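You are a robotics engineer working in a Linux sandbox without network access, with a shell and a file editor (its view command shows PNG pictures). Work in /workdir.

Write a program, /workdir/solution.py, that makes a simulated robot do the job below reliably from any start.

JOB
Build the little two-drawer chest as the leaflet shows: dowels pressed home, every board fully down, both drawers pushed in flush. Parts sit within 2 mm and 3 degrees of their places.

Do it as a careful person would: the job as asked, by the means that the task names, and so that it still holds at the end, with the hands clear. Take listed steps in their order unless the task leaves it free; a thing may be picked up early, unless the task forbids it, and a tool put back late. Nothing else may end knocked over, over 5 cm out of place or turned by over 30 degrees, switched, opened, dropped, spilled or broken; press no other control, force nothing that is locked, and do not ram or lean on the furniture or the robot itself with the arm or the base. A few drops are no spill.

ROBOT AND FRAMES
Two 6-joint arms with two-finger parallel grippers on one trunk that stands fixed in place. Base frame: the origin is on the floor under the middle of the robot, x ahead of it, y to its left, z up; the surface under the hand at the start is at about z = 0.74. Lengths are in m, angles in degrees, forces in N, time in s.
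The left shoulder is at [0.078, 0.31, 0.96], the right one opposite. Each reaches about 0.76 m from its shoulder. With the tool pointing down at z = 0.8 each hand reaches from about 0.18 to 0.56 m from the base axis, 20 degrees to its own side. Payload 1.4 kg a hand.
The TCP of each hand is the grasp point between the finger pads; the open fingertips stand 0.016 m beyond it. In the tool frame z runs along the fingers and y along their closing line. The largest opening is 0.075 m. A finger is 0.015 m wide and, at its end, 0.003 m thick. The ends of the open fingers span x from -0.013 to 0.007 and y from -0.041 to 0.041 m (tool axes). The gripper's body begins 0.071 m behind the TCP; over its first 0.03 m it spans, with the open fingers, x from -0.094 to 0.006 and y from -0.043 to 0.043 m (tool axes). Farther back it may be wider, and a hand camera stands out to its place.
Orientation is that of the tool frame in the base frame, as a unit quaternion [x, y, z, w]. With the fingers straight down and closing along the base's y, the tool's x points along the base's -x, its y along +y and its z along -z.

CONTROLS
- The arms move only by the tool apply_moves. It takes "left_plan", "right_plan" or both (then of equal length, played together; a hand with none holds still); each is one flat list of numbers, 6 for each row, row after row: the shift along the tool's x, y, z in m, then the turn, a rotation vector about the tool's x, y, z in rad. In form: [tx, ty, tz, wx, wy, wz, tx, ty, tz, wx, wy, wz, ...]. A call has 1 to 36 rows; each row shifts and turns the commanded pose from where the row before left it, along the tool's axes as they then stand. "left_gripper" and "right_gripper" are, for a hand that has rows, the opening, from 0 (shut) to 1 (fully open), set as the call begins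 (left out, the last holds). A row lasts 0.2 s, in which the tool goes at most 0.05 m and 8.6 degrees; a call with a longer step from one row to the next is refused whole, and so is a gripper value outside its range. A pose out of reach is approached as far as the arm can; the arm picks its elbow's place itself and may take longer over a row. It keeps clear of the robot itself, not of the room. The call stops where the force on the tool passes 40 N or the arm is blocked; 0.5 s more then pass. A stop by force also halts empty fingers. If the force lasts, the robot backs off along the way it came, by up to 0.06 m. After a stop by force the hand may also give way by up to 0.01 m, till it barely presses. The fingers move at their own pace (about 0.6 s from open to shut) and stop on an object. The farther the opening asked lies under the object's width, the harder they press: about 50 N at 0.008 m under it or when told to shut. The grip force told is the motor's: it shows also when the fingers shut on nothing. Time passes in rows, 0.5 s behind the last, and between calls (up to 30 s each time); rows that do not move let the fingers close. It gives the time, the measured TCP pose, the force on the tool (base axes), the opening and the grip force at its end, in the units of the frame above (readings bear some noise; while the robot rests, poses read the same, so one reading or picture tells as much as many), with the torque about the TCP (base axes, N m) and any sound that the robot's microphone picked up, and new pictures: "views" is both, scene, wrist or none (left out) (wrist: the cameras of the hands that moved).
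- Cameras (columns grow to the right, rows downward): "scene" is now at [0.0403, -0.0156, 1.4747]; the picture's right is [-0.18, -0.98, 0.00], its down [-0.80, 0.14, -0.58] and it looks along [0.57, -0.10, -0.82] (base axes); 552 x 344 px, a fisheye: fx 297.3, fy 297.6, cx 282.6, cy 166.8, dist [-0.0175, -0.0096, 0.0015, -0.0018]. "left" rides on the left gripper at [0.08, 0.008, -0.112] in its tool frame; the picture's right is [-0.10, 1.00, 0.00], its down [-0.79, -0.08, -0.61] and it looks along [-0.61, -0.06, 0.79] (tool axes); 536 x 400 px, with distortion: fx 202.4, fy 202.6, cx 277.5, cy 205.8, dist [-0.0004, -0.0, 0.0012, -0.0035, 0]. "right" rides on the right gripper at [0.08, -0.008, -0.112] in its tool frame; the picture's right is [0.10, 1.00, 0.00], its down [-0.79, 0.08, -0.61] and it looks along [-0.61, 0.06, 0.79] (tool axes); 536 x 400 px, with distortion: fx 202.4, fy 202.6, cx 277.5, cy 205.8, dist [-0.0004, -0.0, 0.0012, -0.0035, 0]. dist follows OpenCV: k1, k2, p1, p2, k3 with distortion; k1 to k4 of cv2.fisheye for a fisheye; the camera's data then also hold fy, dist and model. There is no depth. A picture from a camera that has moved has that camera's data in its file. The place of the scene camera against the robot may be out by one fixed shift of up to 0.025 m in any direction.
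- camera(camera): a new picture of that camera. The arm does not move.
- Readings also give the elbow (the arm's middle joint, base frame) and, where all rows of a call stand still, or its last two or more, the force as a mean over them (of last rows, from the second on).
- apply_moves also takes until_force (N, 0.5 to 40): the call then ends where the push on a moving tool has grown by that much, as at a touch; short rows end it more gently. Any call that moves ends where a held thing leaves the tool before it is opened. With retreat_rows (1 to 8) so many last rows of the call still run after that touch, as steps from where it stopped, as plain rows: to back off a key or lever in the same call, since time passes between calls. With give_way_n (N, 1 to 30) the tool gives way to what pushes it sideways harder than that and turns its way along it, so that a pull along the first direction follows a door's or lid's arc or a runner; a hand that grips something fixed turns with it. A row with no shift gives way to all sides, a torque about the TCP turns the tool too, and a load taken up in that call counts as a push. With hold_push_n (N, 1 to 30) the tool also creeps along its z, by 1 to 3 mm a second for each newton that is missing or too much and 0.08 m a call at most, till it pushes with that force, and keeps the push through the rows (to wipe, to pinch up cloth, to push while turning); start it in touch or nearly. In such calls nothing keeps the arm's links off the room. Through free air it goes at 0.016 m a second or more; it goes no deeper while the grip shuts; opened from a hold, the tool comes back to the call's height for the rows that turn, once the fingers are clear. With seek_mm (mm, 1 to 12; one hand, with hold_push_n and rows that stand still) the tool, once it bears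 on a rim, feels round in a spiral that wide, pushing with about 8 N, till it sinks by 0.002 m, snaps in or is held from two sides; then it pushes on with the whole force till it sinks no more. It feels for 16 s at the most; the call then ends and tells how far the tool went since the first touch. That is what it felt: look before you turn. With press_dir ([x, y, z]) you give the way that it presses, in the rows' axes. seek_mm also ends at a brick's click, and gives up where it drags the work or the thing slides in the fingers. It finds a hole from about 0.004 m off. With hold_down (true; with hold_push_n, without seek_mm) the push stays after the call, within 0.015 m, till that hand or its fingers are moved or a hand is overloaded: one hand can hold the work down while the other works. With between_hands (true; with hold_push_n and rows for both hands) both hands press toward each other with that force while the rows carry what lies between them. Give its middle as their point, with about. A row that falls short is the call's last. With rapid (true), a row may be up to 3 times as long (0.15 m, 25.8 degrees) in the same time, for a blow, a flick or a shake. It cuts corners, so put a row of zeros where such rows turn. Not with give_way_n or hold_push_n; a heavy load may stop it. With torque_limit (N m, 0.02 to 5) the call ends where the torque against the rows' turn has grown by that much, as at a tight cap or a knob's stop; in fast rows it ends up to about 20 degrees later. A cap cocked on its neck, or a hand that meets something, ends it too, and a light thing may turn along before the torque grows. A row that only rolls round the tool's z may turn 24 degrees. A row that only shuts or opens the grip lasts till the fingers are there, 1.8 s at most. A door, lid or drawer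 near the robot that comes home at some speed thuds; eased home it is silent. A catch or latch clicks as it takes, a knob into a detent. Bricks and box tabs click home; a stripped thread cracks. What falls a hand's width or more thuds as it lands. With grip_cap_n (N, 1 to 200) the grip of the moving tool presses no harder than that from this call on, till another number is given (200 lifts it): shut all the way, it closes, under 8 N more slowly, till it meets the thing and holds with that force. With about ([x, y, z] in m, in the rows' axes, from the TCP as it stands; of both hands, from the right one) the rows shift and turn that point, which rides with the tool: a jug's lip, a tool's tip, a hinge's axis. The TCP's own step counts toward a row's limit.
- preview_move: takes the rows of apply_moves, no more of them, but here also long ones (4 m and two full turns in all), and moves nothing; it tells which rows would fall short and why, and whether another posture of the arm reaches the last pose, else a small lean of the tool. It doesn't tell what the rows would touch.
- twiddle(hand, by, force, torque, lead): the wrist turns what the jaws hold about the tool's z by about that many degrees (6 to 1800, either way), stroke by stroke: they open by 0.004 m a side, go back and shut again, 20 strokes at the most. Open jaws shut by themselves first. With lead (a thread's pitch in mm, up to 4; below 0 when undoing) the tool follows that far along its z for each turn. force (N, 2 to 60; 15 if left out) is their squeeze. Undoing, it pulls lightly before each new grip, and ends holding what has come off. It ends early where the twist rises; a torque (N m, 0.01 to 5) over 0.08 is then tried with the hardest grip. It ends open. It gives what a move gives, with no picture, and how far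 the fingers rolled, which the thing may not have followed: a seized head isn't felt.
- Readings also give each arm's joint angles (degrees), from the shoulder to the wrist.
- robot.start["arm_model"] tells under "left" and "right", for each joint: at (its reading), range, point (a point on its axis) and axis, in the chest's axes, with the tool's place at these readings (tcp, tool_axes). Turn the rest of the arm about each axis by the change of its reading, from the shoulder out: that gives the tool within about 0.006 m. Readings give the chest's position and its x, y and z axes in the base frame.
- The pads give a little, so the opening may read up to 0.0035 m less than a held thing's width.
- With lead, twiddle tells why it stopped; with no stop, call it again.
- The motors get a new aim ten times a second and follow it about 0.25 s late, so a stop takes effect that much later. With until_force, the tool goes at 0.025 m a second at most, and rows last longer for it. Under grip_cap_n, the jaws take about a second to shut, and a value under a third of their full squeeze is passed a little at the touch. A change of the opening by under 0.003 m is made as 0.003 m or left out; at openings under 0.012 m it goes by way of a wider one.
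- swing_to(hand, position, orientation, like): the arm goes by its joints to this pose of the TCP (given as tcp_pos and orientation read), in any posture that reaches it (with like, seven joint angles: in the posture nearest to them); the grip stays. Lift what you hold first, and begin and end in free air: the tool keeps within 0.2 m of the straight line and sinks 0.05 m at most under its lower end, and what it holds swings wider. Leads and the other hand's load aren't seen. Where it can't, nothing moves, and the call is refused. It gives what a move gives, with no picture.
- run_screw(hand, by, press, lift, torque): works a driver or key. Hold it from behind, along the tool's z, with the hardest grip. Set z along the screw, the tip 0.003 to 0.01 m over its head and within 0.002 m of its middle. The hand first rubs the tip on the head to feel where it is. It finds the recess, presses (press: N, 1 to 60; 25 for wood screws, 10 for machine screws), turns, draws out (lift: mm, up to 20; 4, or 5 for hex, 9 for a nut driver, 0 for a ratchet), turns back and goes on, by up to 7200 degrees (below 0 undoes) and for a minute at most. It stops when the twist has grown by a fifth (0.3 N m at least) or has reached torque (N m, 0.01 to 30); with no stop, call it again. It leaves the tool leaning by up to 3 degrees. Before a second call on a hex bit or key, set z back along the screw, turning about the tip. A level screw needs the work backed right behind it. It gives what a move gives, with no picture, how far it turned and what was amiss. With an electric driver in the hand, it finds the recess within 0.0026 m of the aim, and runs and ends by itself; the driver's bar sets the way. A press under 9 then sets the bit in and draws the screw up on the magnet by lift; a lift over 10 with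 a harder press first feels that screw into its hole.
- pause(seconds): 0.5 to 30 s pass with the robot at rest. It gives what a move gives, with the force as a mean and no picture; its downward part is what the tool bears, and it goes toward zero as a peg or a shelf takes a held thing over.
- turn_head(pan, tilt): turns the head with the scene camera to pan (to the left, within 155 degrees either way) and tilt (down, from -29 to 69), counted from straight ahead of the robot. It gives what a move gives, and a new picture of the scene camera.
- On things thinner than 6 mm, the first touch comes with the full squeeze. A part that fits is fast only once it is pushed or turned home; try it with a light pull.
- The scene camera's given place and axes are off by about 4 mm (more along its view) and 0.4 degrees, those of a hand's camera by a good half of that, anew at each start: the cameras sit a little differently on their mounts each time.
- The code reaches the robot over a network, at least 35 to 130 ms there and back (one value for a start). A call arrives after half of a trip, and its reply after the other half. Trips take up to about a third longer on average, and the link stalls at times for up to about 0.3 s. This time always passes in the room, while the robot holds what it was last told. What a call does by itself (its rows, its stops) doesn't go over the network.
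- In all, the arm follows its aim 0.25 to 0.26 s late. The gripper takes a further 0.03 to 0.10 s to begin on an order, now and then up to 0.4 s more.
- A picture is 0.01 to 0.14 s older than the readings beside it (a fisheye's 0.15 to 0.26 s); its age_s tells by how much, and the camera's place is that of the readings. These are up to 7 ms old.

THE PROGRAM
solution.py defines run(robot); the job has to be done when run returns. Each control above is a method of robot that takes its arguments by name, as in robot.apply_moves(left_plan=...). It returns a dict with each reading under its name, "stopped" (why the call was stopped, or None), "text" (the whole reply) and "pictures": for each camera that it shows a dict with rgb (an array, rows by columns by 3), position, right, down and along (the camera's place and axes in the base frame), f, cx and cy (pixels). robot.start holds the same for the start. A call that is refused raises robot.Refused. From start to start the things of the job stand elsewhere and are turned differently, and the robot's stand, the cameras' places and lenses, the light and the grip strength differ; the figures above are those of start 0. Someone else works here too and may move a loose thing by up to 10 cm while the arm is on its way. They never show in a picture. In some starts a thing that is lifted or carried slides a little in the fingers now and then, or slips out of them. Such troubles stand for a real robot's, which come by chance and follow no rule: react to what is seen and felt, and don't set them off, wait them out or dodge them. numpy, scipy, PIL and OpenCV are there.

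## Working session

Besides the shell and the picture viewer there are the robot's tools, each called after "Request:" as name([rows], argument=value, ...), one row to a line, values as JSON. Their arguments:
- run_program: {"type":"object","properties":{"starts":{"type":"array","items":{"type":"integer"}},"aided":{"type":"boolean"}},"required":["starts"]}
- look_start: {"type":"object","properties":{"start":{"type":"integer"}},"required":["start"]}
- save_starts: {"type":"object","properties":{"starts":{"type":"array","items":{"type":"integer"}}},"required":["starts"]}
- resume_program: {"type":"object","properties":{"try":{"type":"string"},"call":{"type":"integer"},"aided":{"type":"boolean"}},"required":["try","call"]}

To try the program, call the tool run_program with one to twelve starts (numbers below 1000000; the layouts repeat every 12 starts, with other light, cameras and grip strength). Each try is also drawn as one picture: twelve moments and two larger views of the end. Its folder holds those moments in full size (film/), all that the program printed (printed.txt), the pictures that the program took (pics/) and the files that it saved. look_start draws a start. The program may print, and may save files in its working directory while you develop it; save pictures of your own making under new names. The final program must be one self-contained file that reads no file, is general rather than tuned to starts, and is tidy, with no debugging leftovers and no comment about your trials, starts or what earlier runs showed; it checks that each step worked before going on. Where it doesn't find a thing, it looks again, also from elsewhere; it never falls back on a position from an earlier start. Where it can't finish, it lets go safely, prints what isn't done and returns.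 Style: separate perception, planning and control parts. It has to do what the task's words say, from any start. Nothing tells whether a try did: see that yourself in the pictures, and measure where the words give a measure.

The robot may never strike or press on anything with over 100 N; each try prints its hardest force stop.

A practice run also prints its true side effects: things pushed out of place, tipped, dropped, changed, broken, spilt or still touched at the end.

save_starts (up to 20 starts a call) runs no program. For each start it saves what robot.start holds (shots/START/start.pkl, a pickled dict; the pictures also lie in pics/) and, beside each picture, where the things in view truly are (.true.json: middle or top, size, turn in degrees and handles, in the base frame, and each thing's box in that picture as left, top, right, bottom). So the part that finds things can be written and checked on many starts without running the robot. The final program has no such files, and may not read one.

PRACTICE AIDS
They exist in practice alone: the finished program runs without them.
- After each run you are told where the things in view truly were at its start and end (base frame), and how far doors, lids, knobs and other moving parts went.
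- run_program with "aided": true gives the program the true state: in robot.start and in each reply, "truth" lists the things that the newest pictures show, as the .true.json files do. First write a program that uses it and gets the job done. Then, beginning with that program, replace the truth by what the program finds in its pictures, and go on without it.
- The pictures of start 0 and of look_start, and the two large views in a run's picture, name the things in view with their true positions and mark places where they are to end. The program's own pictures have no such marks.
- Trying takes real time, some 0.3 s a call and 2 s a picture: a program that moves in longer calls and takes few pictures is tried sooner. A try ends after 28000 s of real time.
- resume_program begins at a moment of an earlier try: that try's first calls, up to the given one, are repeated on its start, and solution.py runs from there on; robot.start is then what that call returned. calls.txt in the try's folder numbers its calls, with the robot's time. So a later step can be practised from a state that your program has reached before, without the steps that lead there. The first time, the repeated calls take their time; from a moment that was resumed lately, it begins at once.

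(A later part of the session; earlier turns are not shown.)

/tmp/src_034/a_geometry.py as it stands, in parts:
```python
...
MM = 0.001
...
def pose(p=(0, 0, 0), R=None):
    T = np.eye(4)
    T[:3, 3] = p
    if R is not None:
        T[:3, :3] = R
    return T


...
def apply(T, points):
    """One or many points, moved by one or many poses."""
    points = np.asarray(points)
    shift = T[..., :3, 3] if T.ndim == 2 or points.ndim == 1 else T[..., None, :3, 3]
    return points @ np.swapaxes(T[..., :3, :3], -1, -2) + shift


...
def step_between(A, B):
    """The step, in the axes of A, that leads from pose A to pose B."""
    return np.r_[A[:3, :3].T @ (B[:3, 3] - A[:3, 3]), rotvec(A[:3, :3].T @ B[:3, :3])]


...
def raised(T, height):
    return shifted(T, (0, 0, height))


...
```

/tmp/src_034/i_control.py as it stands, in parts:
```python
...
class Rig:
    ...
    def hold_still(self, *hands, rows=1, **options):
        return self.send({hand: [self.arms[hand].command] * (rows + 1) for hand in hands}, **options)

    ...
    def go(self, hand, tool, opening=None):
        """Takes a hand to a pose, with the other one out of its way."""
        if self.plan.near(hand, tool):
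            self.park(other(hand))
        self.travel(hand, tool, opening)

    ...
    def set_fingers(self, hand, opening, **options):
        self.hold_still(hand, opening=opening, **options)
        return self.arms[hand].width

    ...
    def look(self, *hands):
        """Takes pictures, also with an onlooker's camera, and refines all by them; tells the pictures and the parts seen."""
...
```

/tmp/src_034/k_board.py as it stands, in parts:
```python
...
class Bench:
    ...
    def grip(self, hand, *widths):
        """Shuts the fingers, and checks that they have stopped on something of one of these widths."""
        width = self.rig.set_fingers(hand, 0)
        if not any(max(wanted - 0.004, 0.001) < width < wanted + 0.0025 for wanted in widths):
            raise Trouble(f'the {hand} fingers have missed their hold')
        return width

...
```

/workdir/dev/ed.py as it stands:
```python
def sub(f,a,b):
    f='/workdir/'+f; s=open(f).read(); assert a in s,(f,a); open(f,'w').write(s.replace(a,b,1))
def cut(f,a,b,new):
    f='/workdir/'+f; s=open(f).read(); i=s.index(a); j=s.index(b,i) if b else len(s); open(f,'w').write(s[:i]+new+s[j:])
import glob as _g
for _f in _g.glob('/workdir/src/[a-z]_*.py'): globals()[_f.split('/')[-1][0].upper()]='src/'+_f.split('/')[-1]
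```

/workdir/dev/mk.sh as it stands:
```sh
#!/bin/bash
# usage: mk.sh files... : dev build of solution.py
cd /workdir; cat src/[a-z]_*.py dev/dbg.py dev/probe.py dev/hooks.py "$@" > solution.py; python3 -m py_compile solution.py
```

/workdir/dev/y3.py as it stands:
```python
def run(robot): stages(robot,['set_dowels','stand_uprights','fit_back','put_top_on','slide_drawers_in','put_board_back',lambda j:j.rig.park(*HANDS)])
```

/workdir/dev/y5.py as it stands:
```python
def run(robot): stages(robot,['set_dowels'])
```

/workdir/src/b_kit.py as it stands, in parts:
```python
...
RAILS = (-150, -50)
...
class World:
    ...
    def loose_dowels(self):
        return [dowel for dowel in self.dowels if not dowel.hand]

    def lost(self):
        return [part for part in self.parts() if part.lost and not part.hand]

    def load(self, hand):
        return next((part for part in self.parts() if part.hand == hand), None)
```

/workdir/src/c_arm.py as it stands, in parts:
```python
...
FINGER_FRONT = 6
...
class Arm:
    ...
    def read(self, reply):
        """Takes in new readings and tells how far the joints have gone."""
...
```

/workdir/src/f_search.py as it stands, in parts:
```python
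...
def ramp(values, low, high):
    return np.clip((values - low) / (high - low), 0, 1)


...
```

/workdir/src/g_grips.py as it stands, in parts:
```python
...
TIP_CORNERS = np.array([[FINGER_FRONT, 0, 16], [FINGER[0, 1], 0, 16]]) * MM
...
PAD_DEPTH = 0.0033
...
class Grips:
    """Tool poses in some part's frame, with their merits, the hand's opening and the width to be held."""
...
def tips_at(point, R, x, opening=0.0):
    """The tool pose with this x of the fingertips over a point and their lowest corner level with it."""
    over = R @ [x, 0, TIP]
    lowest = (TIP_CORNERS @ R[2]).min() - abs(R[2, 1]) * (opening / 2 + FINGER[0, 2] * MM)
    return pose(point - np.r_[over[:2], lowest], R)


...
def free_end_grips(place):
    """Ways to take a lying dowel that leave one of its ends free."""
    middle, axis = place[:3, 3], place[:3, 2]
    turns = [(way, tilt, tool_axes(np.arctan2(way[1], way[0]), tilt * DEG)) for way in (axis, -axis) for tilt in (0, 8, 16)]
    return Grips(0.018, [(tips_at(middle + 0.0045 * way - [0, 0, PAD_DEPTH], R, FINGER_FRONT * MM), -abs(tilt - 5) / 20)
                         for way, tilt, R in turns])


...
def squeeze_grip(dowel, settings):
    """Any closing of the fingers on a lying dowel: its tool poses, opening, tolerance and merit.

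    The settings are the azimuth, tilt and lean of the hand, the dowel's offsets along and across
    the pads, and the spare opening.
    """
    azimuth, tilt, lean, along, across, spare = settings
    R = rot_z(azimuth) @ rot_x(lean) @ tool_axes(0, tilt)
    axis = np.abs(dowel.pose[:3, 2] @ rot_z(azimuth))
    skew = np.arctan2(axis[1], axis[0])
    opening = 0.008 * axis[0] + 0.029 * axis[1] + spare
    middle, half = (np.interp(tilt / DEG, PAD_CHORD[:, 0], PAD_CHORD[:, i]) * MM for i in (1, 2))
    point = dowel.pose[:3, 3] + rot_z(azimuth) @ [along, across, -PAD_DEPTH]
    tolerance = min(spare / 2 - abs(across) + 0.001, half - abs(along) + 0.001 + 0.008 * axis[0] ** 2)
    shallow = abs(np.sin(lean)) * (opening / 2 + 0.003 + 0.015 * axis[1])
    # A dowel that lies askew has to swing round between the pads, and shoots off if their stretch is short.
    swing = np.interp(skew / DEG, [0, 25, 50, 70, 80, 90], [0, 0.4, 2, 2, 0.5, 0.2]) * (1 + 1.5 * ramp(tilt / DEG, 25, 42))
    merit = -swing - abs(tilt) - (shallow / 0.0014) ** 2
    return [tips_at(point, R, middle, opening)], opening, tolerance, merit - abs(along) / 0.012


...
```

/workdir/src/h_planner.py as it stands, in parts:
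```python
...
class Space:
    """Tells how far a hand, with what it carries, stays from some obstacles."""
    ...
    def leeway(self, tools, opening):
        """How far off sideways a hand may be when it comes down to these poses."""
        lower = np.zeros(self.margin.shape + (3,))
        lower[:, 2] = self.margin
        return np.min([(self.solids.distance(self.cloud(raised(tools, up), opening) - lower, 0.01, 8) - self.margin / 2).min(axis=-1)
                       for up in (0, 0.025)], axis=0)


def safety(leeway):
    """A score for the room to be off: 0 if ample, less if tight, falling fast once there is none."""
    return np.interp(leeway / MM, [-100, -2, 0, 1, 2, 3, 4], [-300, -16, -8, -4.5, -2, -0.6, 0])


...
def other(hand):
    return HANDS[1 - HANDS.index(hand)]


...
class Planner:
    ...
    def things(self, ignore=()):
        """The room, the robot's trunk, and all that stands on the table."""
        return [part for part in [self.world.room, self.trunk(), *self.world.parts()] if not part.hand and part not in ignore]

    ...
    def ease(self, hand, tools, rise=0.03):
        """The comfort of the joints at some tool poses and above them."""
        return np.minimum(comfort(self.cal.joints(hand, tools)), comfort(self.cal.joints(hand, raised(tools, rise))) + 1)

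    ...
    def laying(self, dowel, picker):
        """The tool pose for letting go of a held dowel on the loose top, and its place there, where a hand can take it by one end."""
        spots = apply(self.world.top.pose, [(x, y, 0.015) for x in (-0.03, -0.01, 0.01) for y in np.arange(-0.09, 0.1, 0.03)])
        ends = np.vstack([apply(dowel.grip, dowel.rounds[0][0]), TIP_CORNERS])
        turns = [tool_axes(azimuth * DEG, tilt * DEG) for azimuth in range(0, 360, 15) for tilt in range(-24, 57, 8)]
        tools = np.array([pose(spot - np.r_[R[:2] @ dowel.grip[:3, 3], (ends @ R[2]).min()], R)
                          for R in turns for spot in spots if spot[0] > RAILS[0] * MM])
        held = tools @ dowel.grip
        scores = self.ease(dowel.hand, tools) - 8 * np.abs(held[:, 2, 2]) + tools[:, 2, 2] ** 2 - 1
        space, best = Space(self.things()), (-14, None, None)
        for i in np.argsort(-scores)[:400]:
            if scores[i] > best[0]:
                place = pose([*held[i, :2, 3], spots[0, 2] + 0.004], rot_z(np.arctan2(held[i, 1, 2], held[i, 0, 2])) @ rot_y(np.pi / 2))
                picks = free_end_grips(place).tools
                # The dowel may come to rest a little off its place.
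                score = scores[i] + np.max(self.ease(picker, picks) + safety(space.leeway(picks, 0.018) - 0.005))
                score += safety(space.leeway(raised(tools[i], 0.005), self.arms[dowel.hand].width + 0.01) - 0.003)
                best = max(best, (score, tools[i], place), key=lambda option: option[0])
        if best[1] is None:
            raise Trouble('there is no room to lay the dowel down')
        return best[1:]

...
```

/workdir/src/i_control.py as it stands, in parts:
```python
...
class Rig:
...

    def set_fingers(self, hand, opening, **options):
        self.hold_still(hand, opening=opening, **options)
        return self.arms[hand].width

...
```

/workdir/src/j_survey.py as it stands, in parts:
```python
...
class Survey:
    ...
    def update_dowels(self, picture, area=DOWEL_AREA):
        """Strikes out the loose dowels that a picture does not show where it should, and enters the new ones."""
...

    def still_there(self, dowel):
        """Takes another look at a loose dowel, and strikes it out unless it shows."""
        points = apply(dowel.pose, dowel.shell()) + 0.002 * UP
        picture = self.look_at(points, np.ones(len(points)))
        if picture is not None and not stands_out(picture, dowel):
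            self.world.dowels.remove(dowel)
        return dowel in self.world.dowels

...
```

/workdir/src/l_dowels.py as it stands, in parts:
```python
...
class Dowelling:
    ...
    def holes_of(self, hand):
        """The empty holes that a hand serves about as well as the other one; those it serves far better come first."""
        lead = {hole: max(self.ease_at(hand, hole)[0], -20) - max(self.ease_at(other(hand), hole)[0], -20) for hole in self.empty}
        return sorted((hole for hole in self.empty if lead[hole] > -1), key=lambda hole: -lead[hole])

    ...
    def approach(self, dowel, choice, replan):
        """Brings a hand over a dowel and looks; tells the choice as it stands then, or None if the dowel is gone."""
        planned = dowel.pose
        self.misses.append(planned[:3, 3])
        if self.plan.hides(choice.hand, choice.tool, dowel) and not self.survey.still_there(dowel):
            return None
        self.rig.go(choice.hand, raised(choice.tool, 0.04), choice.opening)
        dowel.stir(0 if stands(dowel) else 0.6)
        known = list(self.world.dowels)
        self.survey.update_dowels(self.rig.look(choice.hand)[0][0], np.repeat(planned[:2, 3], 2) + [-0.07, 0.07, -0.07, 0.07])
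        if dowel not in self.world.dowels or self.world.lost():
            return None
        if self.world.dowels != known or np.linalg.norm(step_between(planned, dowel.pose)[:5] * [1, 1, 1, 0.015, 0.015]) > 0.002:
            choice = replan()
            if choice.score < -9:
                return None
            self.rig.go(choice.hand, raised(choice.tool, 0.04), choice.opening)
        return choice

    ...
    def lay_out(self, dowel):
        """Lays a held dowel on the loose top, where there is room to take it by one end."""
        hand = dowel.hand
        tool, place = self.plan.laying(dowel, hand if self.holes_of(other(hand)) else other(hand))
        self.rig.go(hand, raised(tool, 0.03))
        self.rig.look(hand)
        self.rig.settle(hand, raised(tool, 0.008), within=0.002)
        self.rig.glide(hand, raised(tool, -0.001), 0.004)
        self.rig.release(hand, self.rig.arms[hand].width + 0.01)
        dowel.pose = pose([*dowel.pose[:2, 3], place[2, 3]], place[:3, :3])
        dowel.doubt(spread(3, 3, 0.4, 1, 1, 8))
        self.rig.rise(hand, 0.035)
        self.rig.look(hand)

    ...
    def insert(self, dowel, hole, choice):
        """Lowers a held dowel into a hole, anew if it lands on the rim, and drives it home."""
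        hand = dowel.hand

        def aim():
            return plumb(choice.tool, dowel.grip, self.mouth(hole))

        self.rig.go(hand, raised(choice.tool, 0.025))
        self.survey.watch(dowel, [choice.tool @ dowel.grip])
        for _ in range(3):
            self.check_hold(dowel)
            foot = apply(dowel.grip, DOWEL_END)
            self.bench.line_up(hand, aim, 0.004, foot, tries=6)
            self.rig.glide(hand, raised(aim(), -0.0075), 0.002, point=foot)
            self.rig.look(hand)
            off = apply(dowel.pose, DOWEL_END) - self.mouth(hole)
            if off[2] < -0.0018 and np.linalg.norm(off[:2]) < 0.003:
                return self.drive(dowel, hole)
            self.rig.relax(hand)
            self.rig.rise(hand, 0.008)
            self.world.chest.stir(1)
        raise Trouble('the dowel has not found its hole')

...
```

```bash
cd /workdir; cat > /tmp/e.py <<'EOF'
exec(open('/workdir/dev/ed.py').read())
sub(G,"[0, 25, 50, 70, 80, 90], [0, 0.4, 2, 2, 0.5, 0.2]","[0, 25, 50, 58, 74, 81, 90], [0, 0.4, 2, 4, 4, 0.6, 0.2]")
sub(L,"""        known = list(self.world.dowels)
        self.survey.update_dowels(self.rig.look(choice.hand)[0][0], np.repeat(planned[:2, 3], 2) + [-0.07, 0.07, -0.07, 0.07])
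        if dowel not in self.world.dowels or self.world.lost():
            return None
        if self.world.dowels != known or np.linalg.norm(step_between(planned, dowel.pose)[:5] * [1, 1, 1, 0.015, 0.015]) > 0.002:
            choice = replan()
            if choice.score < -9:
                return None
""","""        changed = self.survey.look_round(choice.hand, planned)
        if dowel not in self.world.dowels or self.world.lost():
            return None
        if changed or np.linalg.norm(step_between(planned, dowel.pose)[:5] * [1, 1, 1, 0.015, 0.015]) > 0.002:
            least, choice = min(choice.score - 2, -3.5), replan()
            if choice.score < least:
                return None
""")
sub(L,"""        tool, place = self.plan.laying(dowel, hand if self.holes_of(other(hand)) else other(hand))
        self.rig.go(hand, raised(tool, 0.03))
        self.rig.look(hand)
""","""        for _ in range(3):
            tool, place = self.plan.laying(dowel, hand if self.holes_of(other(hand)) else other(hand))
            self.rig.go(hand, raised(tool, 0.03))
            if not self.survey.look_round(hand, place):
                break
""")
sub(J,"""    def still_there(self, dowel):""","""    def look_round(self, hand, place):
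        \"\"\"Looks for dowels round a place, from where a hand is, and tells if any has come or gone.\"\"\"
        known = list(self.world.dowels)
        self.update_dowels(self.rig.look(hand)[0][0], np.repeat(place[:2, 3], 2) + [-0.07, 0.07, -0.07, 0.07])
        return self.world.dowels != known

    def still_there(self, dowel):""")
sub(H,"""        ends = np.vstack([apply(dowel.grip, dowel.rounds[0][0]), TIP_CORNERS])
""","""        spots = [spot for spot in spots if spot[0] > RAILS[0] * MM
                 and all(np.linalg.norm(spot - loose.pose[:3, 3]) > 0.04 for loose in self.world.loose_dowels())]
        ends = np.vstack([apply(dowel.grip, dowel.rounds[0][0]), TIP_CORNERS])
""")
sub(H,"""        tools = np.array([pose(spot - np.r_[R[:2] @ dowel.grip[:3, 3], (ends @ R[2]).min()], R)
                          for R in turns for spot in spots if spot[0] > RAILS[0] * MM])
""","""        tools = np.array([pose(spot - np.r_[R[:2] @ dowel.grip[:3, 3], (ends @ R[2]).min()], R) for R in turns for spot in spots])
""")
sub(H,"spots[0, 2] + 0.004","spots[0][2] + 0.004")
sub(I,"""    def set_fingers(self, hand, opening, **options):
        self.hold_still(hand, opening=opening, **options)""","""    def set_fingers(self, hand, opening):
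        self.hold_still(hand, opening=opening)""")
EOF
python3 /tmp/e.py; cat src/b_kit.py
```

```text
# ======================================================================================
# The kit: shapes of the parts, in millimetres, each in its own frame
# ======================================================================================

OTHER, WHITE, BLUE, WOOD, PINK, BLACK, BROWN, GREY = range(8)
RESTING = spread(1.5, 1.5, 0.1, 0.05, 0.05, 0.8)


class Part:
    """A rigid thing, and where it is.

    Its outline comes from boxes and from round pieces (pins, holes); the bulk lists further
    boxes that only take up room.  The play is the covariance of the ways in which it can shift.
    A held part has a hand, and a grip: its pose in that tool's frame; if it is only to be set
    down elsewhere, that place is its errand.  A part that has been put on the chest has that
    for its base, until it is found to be home.
    """

    def __init__(self, name, boxes=(), rounds=(), bulk=(), at=None, edges=True):
        self.name = name
        self.boxes, self.bulk = ([(np.array(b[0:6:2]) * MM, np.array(b[1:6:2]) * MM, b[6]) for b in group]
                                 for group in (boxes, bulk))
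        self.rounds = [(points * MM, colour) for points, colour in rounds]
        self.edges = edges
        self.pose = self.taken_from = np.eye(4) if at is None else at
        self.cov, self.play = spread(0.4, 0.4, 0.2, 0.1, 0.1, 0.2), RESTING
        self.hand = self.grip = self.errand = self.base = None
        self.home = self.lost = False

    def doubt(self, play, frame=None):
        """Sets how uncertain the pose is, along and about the axes of a frame (or of the board, at the part)."""
        local = inverse(self.pose) @ (pose(self.pose[:3, 3]) if frame is None else frame)
        turn = np.kron(np.eye(2), local[:3, :3])
        turn[:3, 3:] = np.cross(local[:3, 3], local[:3, :3].T).T
        self.cov = self.play = turn @ play @ turn.T

    def stir(self, size):
        """Allows for the part having shifted by so many times its play."""
        self.cov = self.cov + size ** 2 * self.play

    def rest(self, level):
        """Takes the part to stand upright on a level."""
        self.pose = pose([*self.pose[:2, 3], level], rot_z(heading(self.pose)))
        self.doubt(RESTING)

    def at(self, place):
        """A copy at another pose."""
        twin = copy.copy(self)
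        twin.pose = place
        return twin

    def shell(self, spacing=0.015):
        """Points all over the part, in its own frame."""
        return np.vstack([surface(lo, hi, spacing) for lo, hi, _ in self.boxes + self.bulk])


def turned(profile, x=0.0, y=0.0):
    """Points on an upright round piece; the profile lists (height, radius)."""
    a = np.arange(16) * np.pi / 8
    return np.vstack([np.c_[x + r * np.cos(a), y + r * np.sin(a), np.full(16, z)] for z, r in profile])


PEGS = (-42, 30)
PLINTH_TOP = 17
HOLES = [(x, y) for y in (-127.5, 0, 127.5) for x in PEGS]
HOLDER_Y = -178
HOLDER_HOLES = [(x, HOLDER_Y) for x in (-100, -60, -20, 20, 60, 100)]
UPRIGHTS = {'partition': (54.2, 185, 0), 'right side': (67.5, 232, -127.5), 'left side': (67.5, 279, 127.5)}
BACK_Y = 322
RACKS = [(y, 40, 8) for _, y, _ in UPRIGHTS.values()] + [(BACK_Y, 75, 2)]
TABLE = -9
RAILS = (-150, -50)


def make_board():
    """The work board with all that is fixed to it: a dowel holder, rails and clips."""
    rails = [(*RAILS, y - 6, y + 6, 0, 25, BLACK) for y in (-70, 70)]
    clips = [(a * x - 8, a * x + 8, y + b * (half + 3) - 3, y + b * (half + 3) + 3, 0, 16, BLACK)
             for y, x, half in RACKS for a in (-1, 1) for b in (-1, 1)]
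    boxes = [(-180, 180, -350.3, 350.3, -8, -0.7, BLUE), (-120, 120, -193.3, -163, 0.5, 11.3, BLACK)]
    return Part('work board', boxes, bulk=rails + clips)


class Chest(Part):
    """The plinth with all that has come home on it; its frame is under the plinth's middle."""

    def __init__(self):
        holes = [(turned([(PLINTH_TOP, 4.2)], x, y), BLACK) for x, y in HOLES]
        super().__init__('chest', [(-67.4, 67.4, -134.8, 134.8, 2.5, 16.8, WHITE)], holes, at=pose((0.085, 0, 0)))

    def join(self, part, place):
        """Makes a part a piece of the chest, at a place in its frame."""
        boxes, bulk = ([(*np.sort(apply(place, [lo, hi]), axis=0), colour) for lo, hi, colour in group]
                       for group in (part.boxes, part.bulk))
        bare = [(points, colour) for points, colour in self.rounds
                if not any(np.all((lo < points.mean(axis=0)) & (points.mean(axis=0) < hi)) for lo, hi, _ in boxes + bulk)]
        self.rounds = bare + [(apply(place, points), colour) for points, colour in part.rounds]
        self.boxes, self.bulk, part.home = self.boxes + boxes, self.bulk + bulk, True

    def pegs(self):
        """The dowels, pins and knobs alone."""
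        twin = self.at(self.pose)
        twin.boxes = []
        return twin


def make_upright(name):
    rear, y, _ = UPRIGHTS[name]
    pins = [(turned([(75, 4), (82.5, 4), (84.7, 2.5)], x), WOOD) for x in PEGS]
    return Part(name, [(-67.5, rear, -7.4, 7.4, 0.5, 74.7, WHITE)], pins,
                [(x - 4, x + 4, -4, 4, 75, 85, WOOD) for x in PEGS], pose((0, y * MM, 0)))


def make_back():
    return Part('back', [(-124.5, 124.5, -1.4, 1.4, -0.3, 73.2, BROWN)], at=pose((0, BACK_Y * MM, 0)))


def make_top():
    return Part('top', [(-67.4, 67.4, -134.8, 134.8, 0.3, 14.8, WHITE), (55.6, 67.4, -134.8, 134.8, 14.8, 40, WHITE)],
                at=pose((-0.1, 0, 0.025)))


def make_drawer(at):
    """A drawer; its frame is at the middle of the front's lower edge, with x toward the back."""
    boxes = [(0, 7.8, -55.1, 55.1, 0.5, 72.8, PINK), (7.8, 116.5, -55.1, -50.2, 0, 62.8, WOOD), (7.8, 116.5, 50.2, 55.1, 0, 62.8, WOOD),
             (113.7, 118.7, -52.5, 52.5, 0, 62.8, WOOD), (7.8, 113.7, -50.2, 50.2, 0, 4.2, WOOD)]
    knob = turned([(-20, 5), (-16, 8.5), (-12, 4.5)])[:, ::-1] + [0, 0, 39]
    return Part('drawer', boxes, [(knob, WOOD)], [(-20, 0, -8.5, 8.5, 30.5, 47.5, WOOD)], at)


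def make_dowel(at):
    """A dowel; its frame is in its middle, with z along it."""
    shape = turned([(-15, 2.6), (-13.3, 4), (13.3, 4), (15, 2.6)])
    return Part('dowel', rounds=[(shape, WOOD)], bulk=[(-3.8, 3.8, -3.8, 3.8, -15, 15, WOOD)], at=at)


def make_room():
    """The table, and the space taken by the leaflets and by things beside the board."""
    return Part('room', [(-215, 600, -900, 900, -60, TABLE, GREY)], edges=False, bulk=[
        (265, 600, -900, 900, TABLE, 260, OTHER), (-215, 270, 395, 900, TABLE, 70, OTHER), (-215, 270, -900, -395, TABLE, 70, OTHER)])


def make_trunk(at):
    """The space taken by the robot's trunk and by the mounts of its arms; its frame is the base frame."""
    return Part('trunk', edges=False, at=at, bulk=[
        (-50, 155, -900, 900, 400, 1400, OTHER), (0, 180, 120, 480, 400, 890, OTHER), (0, 180, -480, -120, 400, 890, OTHER)])


class World:
    """What is known of the things on the table."""

    def __init__(self):
        self.room, self.board, self.chest = make_room(), make_board(), Chest()
        self.uprights = [make_upright(name) for name in UPRIGHTS]
        self.back, self.top = make_back(), make_top()
        self.drawers, self.dowels = [], []

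    def parts(self):
        """The work board, and all that can move on it."""
        parts = [self.board, self.chest, *self.uprights, self.back, self.top, *self.drawers, *self.dowels]
        return [part for part in parts if not part.home]

    def besides(self, part):
        return [rest for rest in self.parts() if rest is not part]

    def loose_dowels(self):
        return [dowel for dowel in self.dowels if not dowel.hand]

    def lost(self):
        return [part for part in self.parts() if part.lost and not part.hand]

    def load(self, hand):
        return next((part for part in self.parts() if part.hand == hand), None)
```

```bash
cd /workdir; cat > /tmp/e.py <<'EOF'
exec(open('/workdir/dev/ed.py').read())
sub(H,"""        spots = [spot for spot in spots if spot[0] > RAILS[0] * MM
                 and all(np.linalg.norm(spot - loose.pose[:3, 3]) > 0.04 for loose in self.world.loose_dowels())]
""","")
sub(H,"""        tools = np.array([pose(spot - np.r_[R[:2] @ dowel.grip[:3, 3], (ends @ R[2]).min()], R) for R in turns for spot in spots])
""","""        tools = np.array([pose(spot - np.r_[R[:2] @ dowel.grip[:3, 3], (ends @ R[2]).min()], R)
                          for R in turns for spot in spots if spot[0] > RAILS[0] * MM])
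""")
sub(H,"spots[0][2] + 0.004","spots[0, 2] + 0.004")
sub(H,"""        space, best = Space(self.things()), (-14, None, None)
""","""        for loose in self.world.loose_dowels():
            scores -= 6 * (np.linalg.norm((held - loose.pose)[:, :3, 3], axis=1) < 0.04)
        space, best = Space(self.things()), (-14, None, None)
""")
EOF
python3 /tmp/e.py; grep -n "MISHAPS =" src/*.py; cat dev/picks.py; cat dev/probe.py | head -80; dev/mk.sh dev/y3.py; (timeout 570 python3 dev/mock.py 6 8 > /tmp/m1.txt 2>&1 & timeout 570 python3 dev/mock.py 10 11 > /tmp/m2.txt 2>&1; wait); cat /tmp/m1.txt /tmp/m2.txt | cut -c1-250
```

```text
src/a_geometry.py:27:MISHAPS = (Trouble, ValueError, LookupError, cv2.error)
import re,sys,glob,pickle,numpy as np
from scipy.spatial.transform import Rotation
rows=[]
for f in sorted(sum([glob.glob(f'/workdir/runs/{p}*/log.txt') for p in sys.argv[1:]],[])):
    try: L=pickle.load(open(f[:-3]+'pkl','rb'))
    except Exception: continue
    lines=open(f).read().split('\n'); first=int(re.match(r'\[(\d+)',lines[0])[1])
    if first>30: continue
    cur=None
    for l in lines:
        m=re.match(r'\[(\d+) .*== pick (\[.*?\]) (\[.*?\]|None) (left|right) (\S+) (True|False)',l)
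        if m: cur=m; continue
        if '==' in l: cur=None
        m=re.match(r'\[(\d+) .*fingers (l|r) 0.0 (\S+) tip (\[.*\])',l)
        if m and cur:
            i=int(m[1]); h=cur[4]; r=L[i][2]; R=Rotation.from_quat(r[h+'_orientation']).as_matrix(); tip=np.array(r[h+'_tcp_pos'])+R[:,2]*0.016
            def near(rng,p):
                for j in rng:
                    if 0<=j<len(L):
                        c=[t for t in L[j][2].get('truth',[]) if t['name']=='fluted dowel' and 60<t['tilt']<120 and np.linalg.norm(np.subtract(t['centre'],p))<0.12]
                        if c: return min(c,key=lambda t:np.linalg.norm(np.subtract(t['centre'],p)))
            d=near(range(i-2,i-9,-1),tip)
            if d is None or np.linalg.norm(d['centre']-tip)>0.03: cur=None; continue
            a=np.radians(d['yaw']+90); skew=np.degrees(np.arcsin(abs(R[:,1]@[np.cos(a),np.sin(a),0])))
            tilt=np.degrees(np.arctan2(-R[2,0],-R[2,2])); w=float(m[3]); e=near(range(i,i+8),d['centre'])
            mv=np.linalg.norm(np.subtract(e['centre'],d['centre']))*1000 if e else -1
            rows.append((f[14:-8],i,h[0],cur[6][0],float(cur[5]),round(skew),round(tilt),w,round(mv),eval(cur[2]),eval(m[4]))); cur=None
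pickle.dump(rows,open('/tmp/picks.pkl','wb'))
for sq in 'FT':
  for s0,s1 in ((0,25),(25,55),(55,75),(75,91)):
    for t0,t1 in ((-60,-10),(-10,20),(20,33),(33,70)):
        s=[r for r in rows if r[3]==sq and s0<=r[5]<s1 and t0<=r[6]<t1]
        if s: print(sq,'skew',s0,'tilt',t0,'n',len(s),'miss',[r[8] for r in s if r[7]<5.3])
import types,traceback
def register():
    m=types.ModuleType(Part.__module__); m.__dict__.update(globals()); sys.modules[Part.__module__]=m
def strip(r):
    o=dict(r); o.pop('text',None)
    if 'pictures' in o: o['pictures']={c:{k:v for k,v in p.items() if k!='rgb'} for c,p in o['pictures'].items()}
    return o
LOGF=None
def say(*a):
    global LOGF
    LOGF=LOGF or open('log.txt','a'); print(f'[{P.n} {P.t:.0f}s]',*a,file=LOGF,flush=True)
class Probe:
    def __init__(s,robot): s.robot=robot; s.start=robot.start; s.Refused=robot.Refused; s.n=0; s.t=0; s.log=[('start',{},strip(s.start))]; s.truth={}; s.note(s.start); s.looks=0
    def note(s,r):
        s.t=r.get('t',s.t); s.force={h:np.round(r.get(h+'_wrist_force',[0,0,0])).astype(int).tolist() for h in HANDS}
        if 'truth' in r: s.truth=r['truth']
    def __getattr__(s,name):
        if name.startswith('__'): raise AttributeError(name)
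        def f(**k):
            s.n+=1; r=getattr(s.robot,name)(**k); s.log.append((name,k,strip(r))); s.note(r)
            odd={a:b for a,b in r.items() if a=='heard' or ' hand' in a or 'went since' in a or (a=='stopped' and b)}
            if odd: say('  !',odd)
            return r
        return f
class Pk(pickle.Pickler):
    def persistent_id(s,o): return 'robot' if isinstance(o,Probe) else None
class Un(pickle.Unpickler):
    def persistent_id(s,o): return None
    def persistent_load(s,i): return P
def keep(job,name):
    register(); f=open(name+'.ck','wb'); Pk(f).dump((job,P.n)); f.close(); say('checkpoint',name)
def load(name):
    register(); job,P.n=Un(open('/workdir/runs/'+name+'.ck','rb')).load(); return job
def mm(v): return (np.asarray(v)*1e3).round(1).tolist()
def true_board():
    tb=[t for t in P.truth if 'work board' in t['name']]
    if tb: P.B=pose([tb[0]['centre'][0],tb[0]['centre'][1],0.749],rot_z((tb[0]['yaw']+90)*DEG))
    return P.__dict__.get('B')
def true_of(part):
    B=true_board(); key=part.name.split()[-1].replace('chest','plinth'); ts=[t for t in P.truth if key in t['name']]
    if B is None or not ts: return None,
    cs=[apply(inverse(B),t['centre']) for t in ts]; i=int(np.argmin([np.linalg.norm(c-part.pose[:3,3]) for c in cs]))
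    return mm(cs[i]),float(round(ts[i]['yaw']-heading(B)/DEG+90,1)),ts[i]['tilt']
def wrap(cls,name,after=None,before=None):
    f=getattr(cls,name)
    def g(self,*a,**k):
        if before: before(self,*a,**k)
        r=f(self,*a,**k)
        if after: after(self,r,*a,**k)
        return r
    setattr(cls,name,g)
def after_look(rig,r,*hands):
    os.makedirs('ov',exist_ok=True)
    for p in r[0]:
        cv2.imwrite(f'ov/{P.n:04d}_{p.hand[0]}.jpg',overlay(p,2,txt=f'{P.n} {p.hand}'),[1,88])
    c=r[0][0].counts; tr=[(int((p.outline.trust>0.4).sum()),len(p.outline.trust)) for p in r[0]]
    say('look',''.join(h[0] for h in hands),tr,'unseen',[(p.name,c[p]) for p in c if c[p][0]>=10 and p not in r[1]],*[('held',c[p],mm(p.grip[:3,3]),p.grip[:3,2].round(2).tolist()) for p in c if p.hand])
def after_settle(rig,r,hand,goal,point=TIP_MIDDLE,*a,**k): say('settle',hand[0],mm(apply(rig.tool(hand),point)-apply(goal,point)))
_seek=seek
def seek(pictures,part,others):
    r=_seek(pictures,part,others)
    if r is not None: say('  stray',part.name,pictures[0].counts[part],mm(r[:3,3]-part.pose[:3,3]),round(np.linalg.norm(step_between(r,part.pose)[3:])/DEG,1))
    return r
def trouble_init(self,*a): Exception.__init__(self,*a); say('TROUBLE',*a)
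def instrument(robot):
    global P
    P=Probe(robot); wrap(Rig,'look',after_look); wrap(Rig,'settle',after_settle); Trouble.__init__=trouble_init
    return P
def finish():
    pickle.dump(P.log,open('log.pkl','wb')); print('calls',P.n,'t',P.t,'cpu',round(time.process_time()))
layout 6: set_dowels 703 1196; stand_uprights 925 1571; fit_back 1011 1727; put_top_on 1066 1816; slide_drawers_in 1255 2118; put_board_back 1291 2176; <lambda> 1293 2185; calls 1293 t 2185.4000000000074 cpu 76
layout 8: set_dowels 666 1114; stand_uprights 887 1488; fit_back 973 1639; put_top_on 1025 1733; slide_drawers_in 1220 2071; put_board_back 1253 2127; <lambda> 1255 2136; calls 1255 t 2135.8000000000065 cpu 73
layout 10: set_dowels 591 1016; stand_uprights 811 1384; fit_back 897 1539; put_top_on 951 1626; slide_drawers_in 1147 1978; put_board_back 1184 2045; <lambda> 1186 2054; calls 1186 t 2053.800000000004 cpu 64
layout 11: set_dowels 756 1290; stand_uprights 974 1649; fit_back 1059 1803; put_top_on 1111 1896; slide_drawers_in 1305 2228; put_board_back 1343 2297; <lambda> 1345 2306; calls 1345 t 2305.600000000014 cpu 78
```

```bash
cd /workdir; cat > dev/eject.py <<'EOF'
import sys,pickle,numpy as np
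from scipy.spatial.transform import Rotation
sys.argv=['x']+sys.argv[1:]
exec(open('/workdir/dev/picks.py').read().split("for sq in 'FT'")[0])
print(len(rows))
for r in rows:
    if r[7]>=5.3: continue
    L=pickle.load(open(f'/workdir/runs/{r[0]}/log.pkl','rb')); i=r[1]; h={'l':'left','r':'right'}[r[2]]
    rr=L[i][2]; R=Rotation.from_quat(rr[h+'_orientation']).as_matrix(); tip=np.array(rr[h+'_tcp_pos'])+R[:,2]*0.016
    before=[np.array(t['centre']) for j in range(max(0,i-150),i) for t in L[j][2].get('truth',[]) if t['name']=='fluted dowel']
    d=min(before,key=lambda c:np.linalg.norm(c-tip))
    new=None
    for j in range(i,min(len(L),i+40)):
        for t in L[j][2].get('truth',[]):
            if t['name']=='fluted dowel' and min(np.linalg.norm(np.array(t['centre'])-b) for b in before)>0.004: new=new if new is not None else (np.array(t['centre']),j-i)
    x=R[:,0]*[1,1,0]; x/=np.linalg.norm(x); y=np.cross([0,0,-1],x)
    print(r[0],i,r[2],r[3],'sc',r[4],'skew',r[5],'tilt',r[6],'w',r[7],'at',[round(v) for v in r[9]],'tipz',r[10][2], 'moved(toolx,tooly,z)',new and (np.array([(new[0]-d)@x,(new[0]-d)@y,(new[0]-d)[2]])*1000).round().tolist(),new and new[1],rr.get('heard'),rr.get('stopped'))
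EOF
python3 dev/eject.py 02 03
```

```text
682
025_start65 397 r T sc -1.4 skew 82 tilt 45 w 0.0 at [224, -142, -3] tipz 2.0 moved(toolx,tooly,z) None None None None
027_start72 88 r F sc -0.6 skew 18 tilt 7 w 0.0 at [139, -202, 4] tipz 0.5 moved(toolx,tooly,z) [-0.0, 16.0, 0.0] 6 None None
027_start78 408 r T sc -1.8 skew 64 tilt 1 w 0.0 at [-77, -154, 4] tipz -0.6 moved(toolx,tooly,z) [-1.0, 9.0, 0.0] 0 None None
029_start87 355 r T sc -1.3 skew 87 tilt 1 w 0.0 at [3, -24, 4] tipz -1.2 moved(toolx,tooly,z) [-7.0, -8.0, 0.0] 0 None None
029_start88 186 r T sc -1.2 skew 16 tilt 37 w 0.0 at [189, -255, -4] tipz -2.7 moved(toolx,tooly,z) [173.0, 208.0, 42.0] 15 None None
029_start89 324 l T sc -2.7 skew 76 tilt 23 w 0.0 at [77, -200, 4] tipz 8.5 moved(toolx,tooly,z) [63.0, 170.0, -9.0] 14 None None
029_start89 352 r T sc -2.9 skew 74 tilt 47 w 0.0 at [245, -144, -5] tipz -4.1 moved(toolx,tooly,z) [-71.0, -27.0, 0.0] 0 None None
029_start95 509 r T sc -5.8 skew 67 tilt 51 w 0.0 at [308, -80, -3] tipz -1.1 moved(toolx,tooly,z) [-17.0, 3.0, 0.0] 0 None None
030_start101 458 r T sc -4.8 skew 78 tilt 12 w 0.0 at [77, -200, 4] tipz -0.9 moved(toolx,tooly,z) [9.0, 8.0, 0.0] 0 None None
030_start102 466 r T sc -3.4 skew 63 tilt 23 w 0.0 at [41, -148, 4] tipz 4.5 moved(toolx,tooly,z) [0.0, 1.0, 38.0] 22 None None
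030_start103 273 l T sc -2.5 skew 74 tilt 42 w 0.0 at [255, -56, -4] tipz -5.7 moved(toolx,tooly,z) [-30.0, 7.0, 0.0] 0 None None
030_start104 431 r T sc -3.3 skew 45 tilt 49 w 0.0 at [90, -146, 4] tipz 6.2 moved(toolx,tooly,z) [3.0, -5.0, 0.0] 7 None None
030_start107 462 r T sc -3.2 skew 58 tilt 52 w 0.0 at [278, -83, -5] tipz 2.2 moved(toolx,tooly,z) [10.0, 6.0, 0.0] 15 None None
032_start109 743 r T sc -2.3 skew 78 tilt 54 w 0.0 at [232, -98, -4] tipz 2.9 moved(toolx,tooly,z) [14.0, 7.0, -1.0] 15 None None
032_start109 783 r T sc -2.6 skew 40 tilt 48 w 0.0 at [219, -108, -4] tipz 2.7 moved(toolx,tooly,z) [8.0, 4.0, 0.0] 0 None None
033_start110 439 l T sc -2.3 skew 73 tilt 45 w 0.0 at [232, -161, -4] tipz -4.5 moved(toolx,tooly,z) [-15.0, 2.0, 0.0] 0 None None
033_start110 481 l T sc -1.9 skew 4 tilt 47 w 0.0 at [237, -152, -4] tipz 0.9 moved(toolx,tooly,z) [10.0, -13.0, 0.0] 0 None None
033_start112 93 r T sc -1.9 skew 52 tilt 38 w 0.0 at [193, -240, -4] tipz -4.1 moved(toolx,tooly,z) [37.0, 21.0, 0.0] 2 None None
033_start112 369 l T sc -3.2 skew 62 tilt 48 w 0.0 at [254, -143, -4] tipz 1.2 moved(toolx,tooly,z) [292.0, 11.0, 48.0] 27 None None
033_start113 485 r T sc -4.9 skew 80 tilt 23 w 0.0 at [77, -200, 4] tipz 5.4 moved(toolx,tooly,z) [0.0, 6.0, 1.0] 12 None None
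034_start116 400 l T sc -1.5 skew 87 tilt 32 w 0.0 at [-82, -206, 4] tipz 5.2 moved(toolx,tooly,z) [8.0, 1.0, 0.0] 0 None None
034_start119 144 r T sc -2.1 skew 59 tilt 6 w 0.0 at [3, -204, 4] tipz 0.7 moved(toolx,tooly,z) [-78.0, -61.0, 0.0] 0 None None
034_start119 566 r T sc -3.2 skew 41 tilt 52 w 0.0 at [285, -84, -2] tipz 5.4 moved(toolx,tooly,z) [7.0, 6.0, 0.0] 27 None None
034_start119 622 r T sc -1.9 skew 32 tilt 52 w 0.0 at [272, -90, -2] tipz 1.9 moved(toolx,tooly,z) [-10.0, -26.0, 0.0] 0 None None
034_start120 291 r T sc -2.4 skew 72 tilt 6 w 0.0 at [-75, -202, 4] tipz 0.5 moved(toolx,tooly,z) [1.0, 10.0, 0.0] 0 None None
034_start124 319 r T sc -1.3 skew 66 tilt 43 w 0.0 at [202, -253, -4] tipz -2.3 moved(toolx,tooly,z) [82.0, 232.0, 51.0] 20 None None
034_start125 323 r T sc -3.2 skew 57 tilt 47 w 0.0 at [239, -149, -5] tipz -5.0 moved(toolx,tooly,z) [-77.0, -32.0, 0.0] 0 None None
037_start129 531 r T sc -3.6 skew 24 tilt 47 w 0.0 at [266, -252, -4] tipz 2.7 moved(toolx,tooly,z) [9.0, -15.0, 0.0] 3 None None
037_start132 517 l T sc -1.8 skew 77 tilt 26 w 0.0 at [-91, -204, 4] tipz 6.6 moved(toolx,tooly,z) [4.0, -2.0, 0.0] 0 None None
037_start133 188 l F sc -0.2 skew 2 tilt 6 w 0.0 at [-112, -92, 44] tipz 40.6 moved(toolx,tooly,z) [194.0, -103.0, -750.0] 0 None None
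037_start137 285 l T sc -3.0 skew 75 tilt 25 w 0.0 at [77, -200, 4] tipz 2.7 moved(toolx,tooly,z) [1.0, -7.0, 0.0] 0 None None
```

```bash
cd /workdir; cat src/a_geometry.py | sed -n 1,60p; cat > /tmp/e.py <<'EOF'
exec(open('/workdir/dev/ed.py').read())
sub(G,'''    return Grips(0.018, [(tips_at(middle + 0.0045 * way - [0, 0, PAD_DEPTH], R, FINGER_FRONT * MM), -abs(tilt - 5) / 20)
                         for way, tilt, R in turns])''','''    # A dowel that escapes shoots off by its free end, which should not point at the table's front edge.
    return Grips(0.018, [(tips_at(middle + 0.0045 * way - [0, 0, PAD_DEPTH], R, FINGER_FRONT * MM),
                          -abs(tilt - 5) / 20 - ramp(0.2 * way[0] - middle[0], 0.12, 0.25)) for way, tilt, R in turns])''')
sub(H,'''                picks = free_end_grips(place).tools
''','''                picks = free_end_grips(place)
''')
sub(H,"np.max(self.ease(picker, picks) + safety(space.leeway(picks, 0.018) - 0.005))","np.max(picks.merits + self.ease(picker, picks.tools) + safety(space.leeway(picks.tools, 0.018) - 0.005))")
EOF
python3 /tmp/e.py;  dev/mk.sh dev/y5.py; (timeout 570 python3 dev/mock.py 6 8 0 > /tmp/m1.txt 2>&1 & timeout 570 python3 dev/mock.py 10 11 5 > /tmp/m2.txt 2>&1; wait); cat /tmp/m1.txt /tmp/m2.txt | cut -c1-250; grep -h "== pick\|== lay" /tmp/mock11/log.txt | cut -c1-150
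```

```text
"""Builds the two-drawer chest of the leaflet with a two-armed robot.

The work is described in the frame of the blue work board (x away from the robot, y to the
left, z up from the board's face).  The parts of the program are: geometry and kit, arm model,
perception, planning, control, and the steps of the job.
"""
import contextlib
import copy
import functools
import itertools

import cv2
import numpy as np
from scipy.spatial.transform import Rotation

MM = 0.001
DEG = np.pi / 180
HANDS = ('left', 'right')
UP = np.array([0, 0, 1.0])


class Trouble(Exception):
    """A step could not be done the way it was tried."""


# A step also fails if a computation in it finds nothing to work on.
MISHAPS = (Trouble, ValueError, LookupError, cv2.error)


# ======================================================================================
# Geometry
# ======================================================================================

def rot_x(a):
    c, s = np.cos(a), np.sin(a)
    return np.array([[1, 0, 0], [0, c, -s], [0, s, c]])


def rot_y(a):
    c, s = np.cos(a), np.sin(a)
    return np.array([[c, 0, s], [0, 1, 0], [-s, 0, c]])


def rot_z(a):
    c, s = np.cos(a), np.sin(a)
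    return np.array([[c, -s, 0], [s, c, 0], [0, 0, 1]])


def rot_about(vector):
    return cv2.Rodrigues(np.asarray(vector, float))[0]


def rotvec(R):
    return Rotation.from_matrix(R).as_rotvec()


def pose(p=(0, 0, 0), R=None):
    T = np.eye(4)
    T[:3, 3] = p
    if R is not None:
layout 6: set_dowels 702 1200; calls 702 t 1200.3999999999946 cpu 30
layout 8: set_dowels 670 1120; calls 670 t 1119.799999999995 cpu 29
layout 0: set_dowels 710 1210; calls 710 t 1209.9999999999957 cpu 38
layout 10: set_dowels 573 1002; calls 573 t 1001.9999999999951 cpu 24
layout 11: set_dowels 705 1219; calls 705 t 1218.9999999999957 cpu 30
layout 5: set_dowels 609 1055; calls 609 t 1054.5999999999942 cpu 29
[34 59s] == pick [153.0, -179.0, 4.0] None right -0.6 False known 6 empty 6
[118 193s] == pick [2.0, -206.0, 4.0] None right -2.7 False known 5 empty 5
[203 332s] == pick [0.0, -86.0, 4.0] None right -1.9 True known 4 empty 4
[225 366s] == lay_out ('right', [-7.5, 0.0, 10.1], [-1.0, 0.0, -0.04], 19.0)
[232 377s] == pick [-128.8, -30.6, 44.0] None left -0.2 False known 4 empty 4
[330 554s] == pick [-100.0, -155.0, 4.0] None right -1.4 True known 3 empty 3
[352 592s] == lay_out ('right', [1.5, 0.0, 10.8], [0.0, 1.0, 0.0], 30.0)
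[359 605s] == pick [-108.3, 29.5, 44.0] None left -0.2 False known 3 empty 3
[440 757s] == pick [6.0, -154.0, 4.0] None right -3.2 True known 2 empty 2
[461 788s] == lay_out ('right', [5.5, -0.0, 9.3], [0.0, 1.0, 0.0], 30.0)
[468 801s] == pick [-128.0, 59.9, 44.0] None left -0.2 False known 2 empty 2
[616 1064s] == pick [259.6, -95.8, -5.0] None right -4.0 True known 1 empty 1
[629 1085s] == lay_out ('right', [-1.2, -0.0, 13.9], [-0.65, 0.0, 0.76], 18.0)
[636 1097s] == pick [-89.8, 120.4, 44.0] None left -0.2 False known 1 empty 1
```

```bash
cd /workdir; dev/mk.sh dev/y3.py
```

```text
(no output)
```

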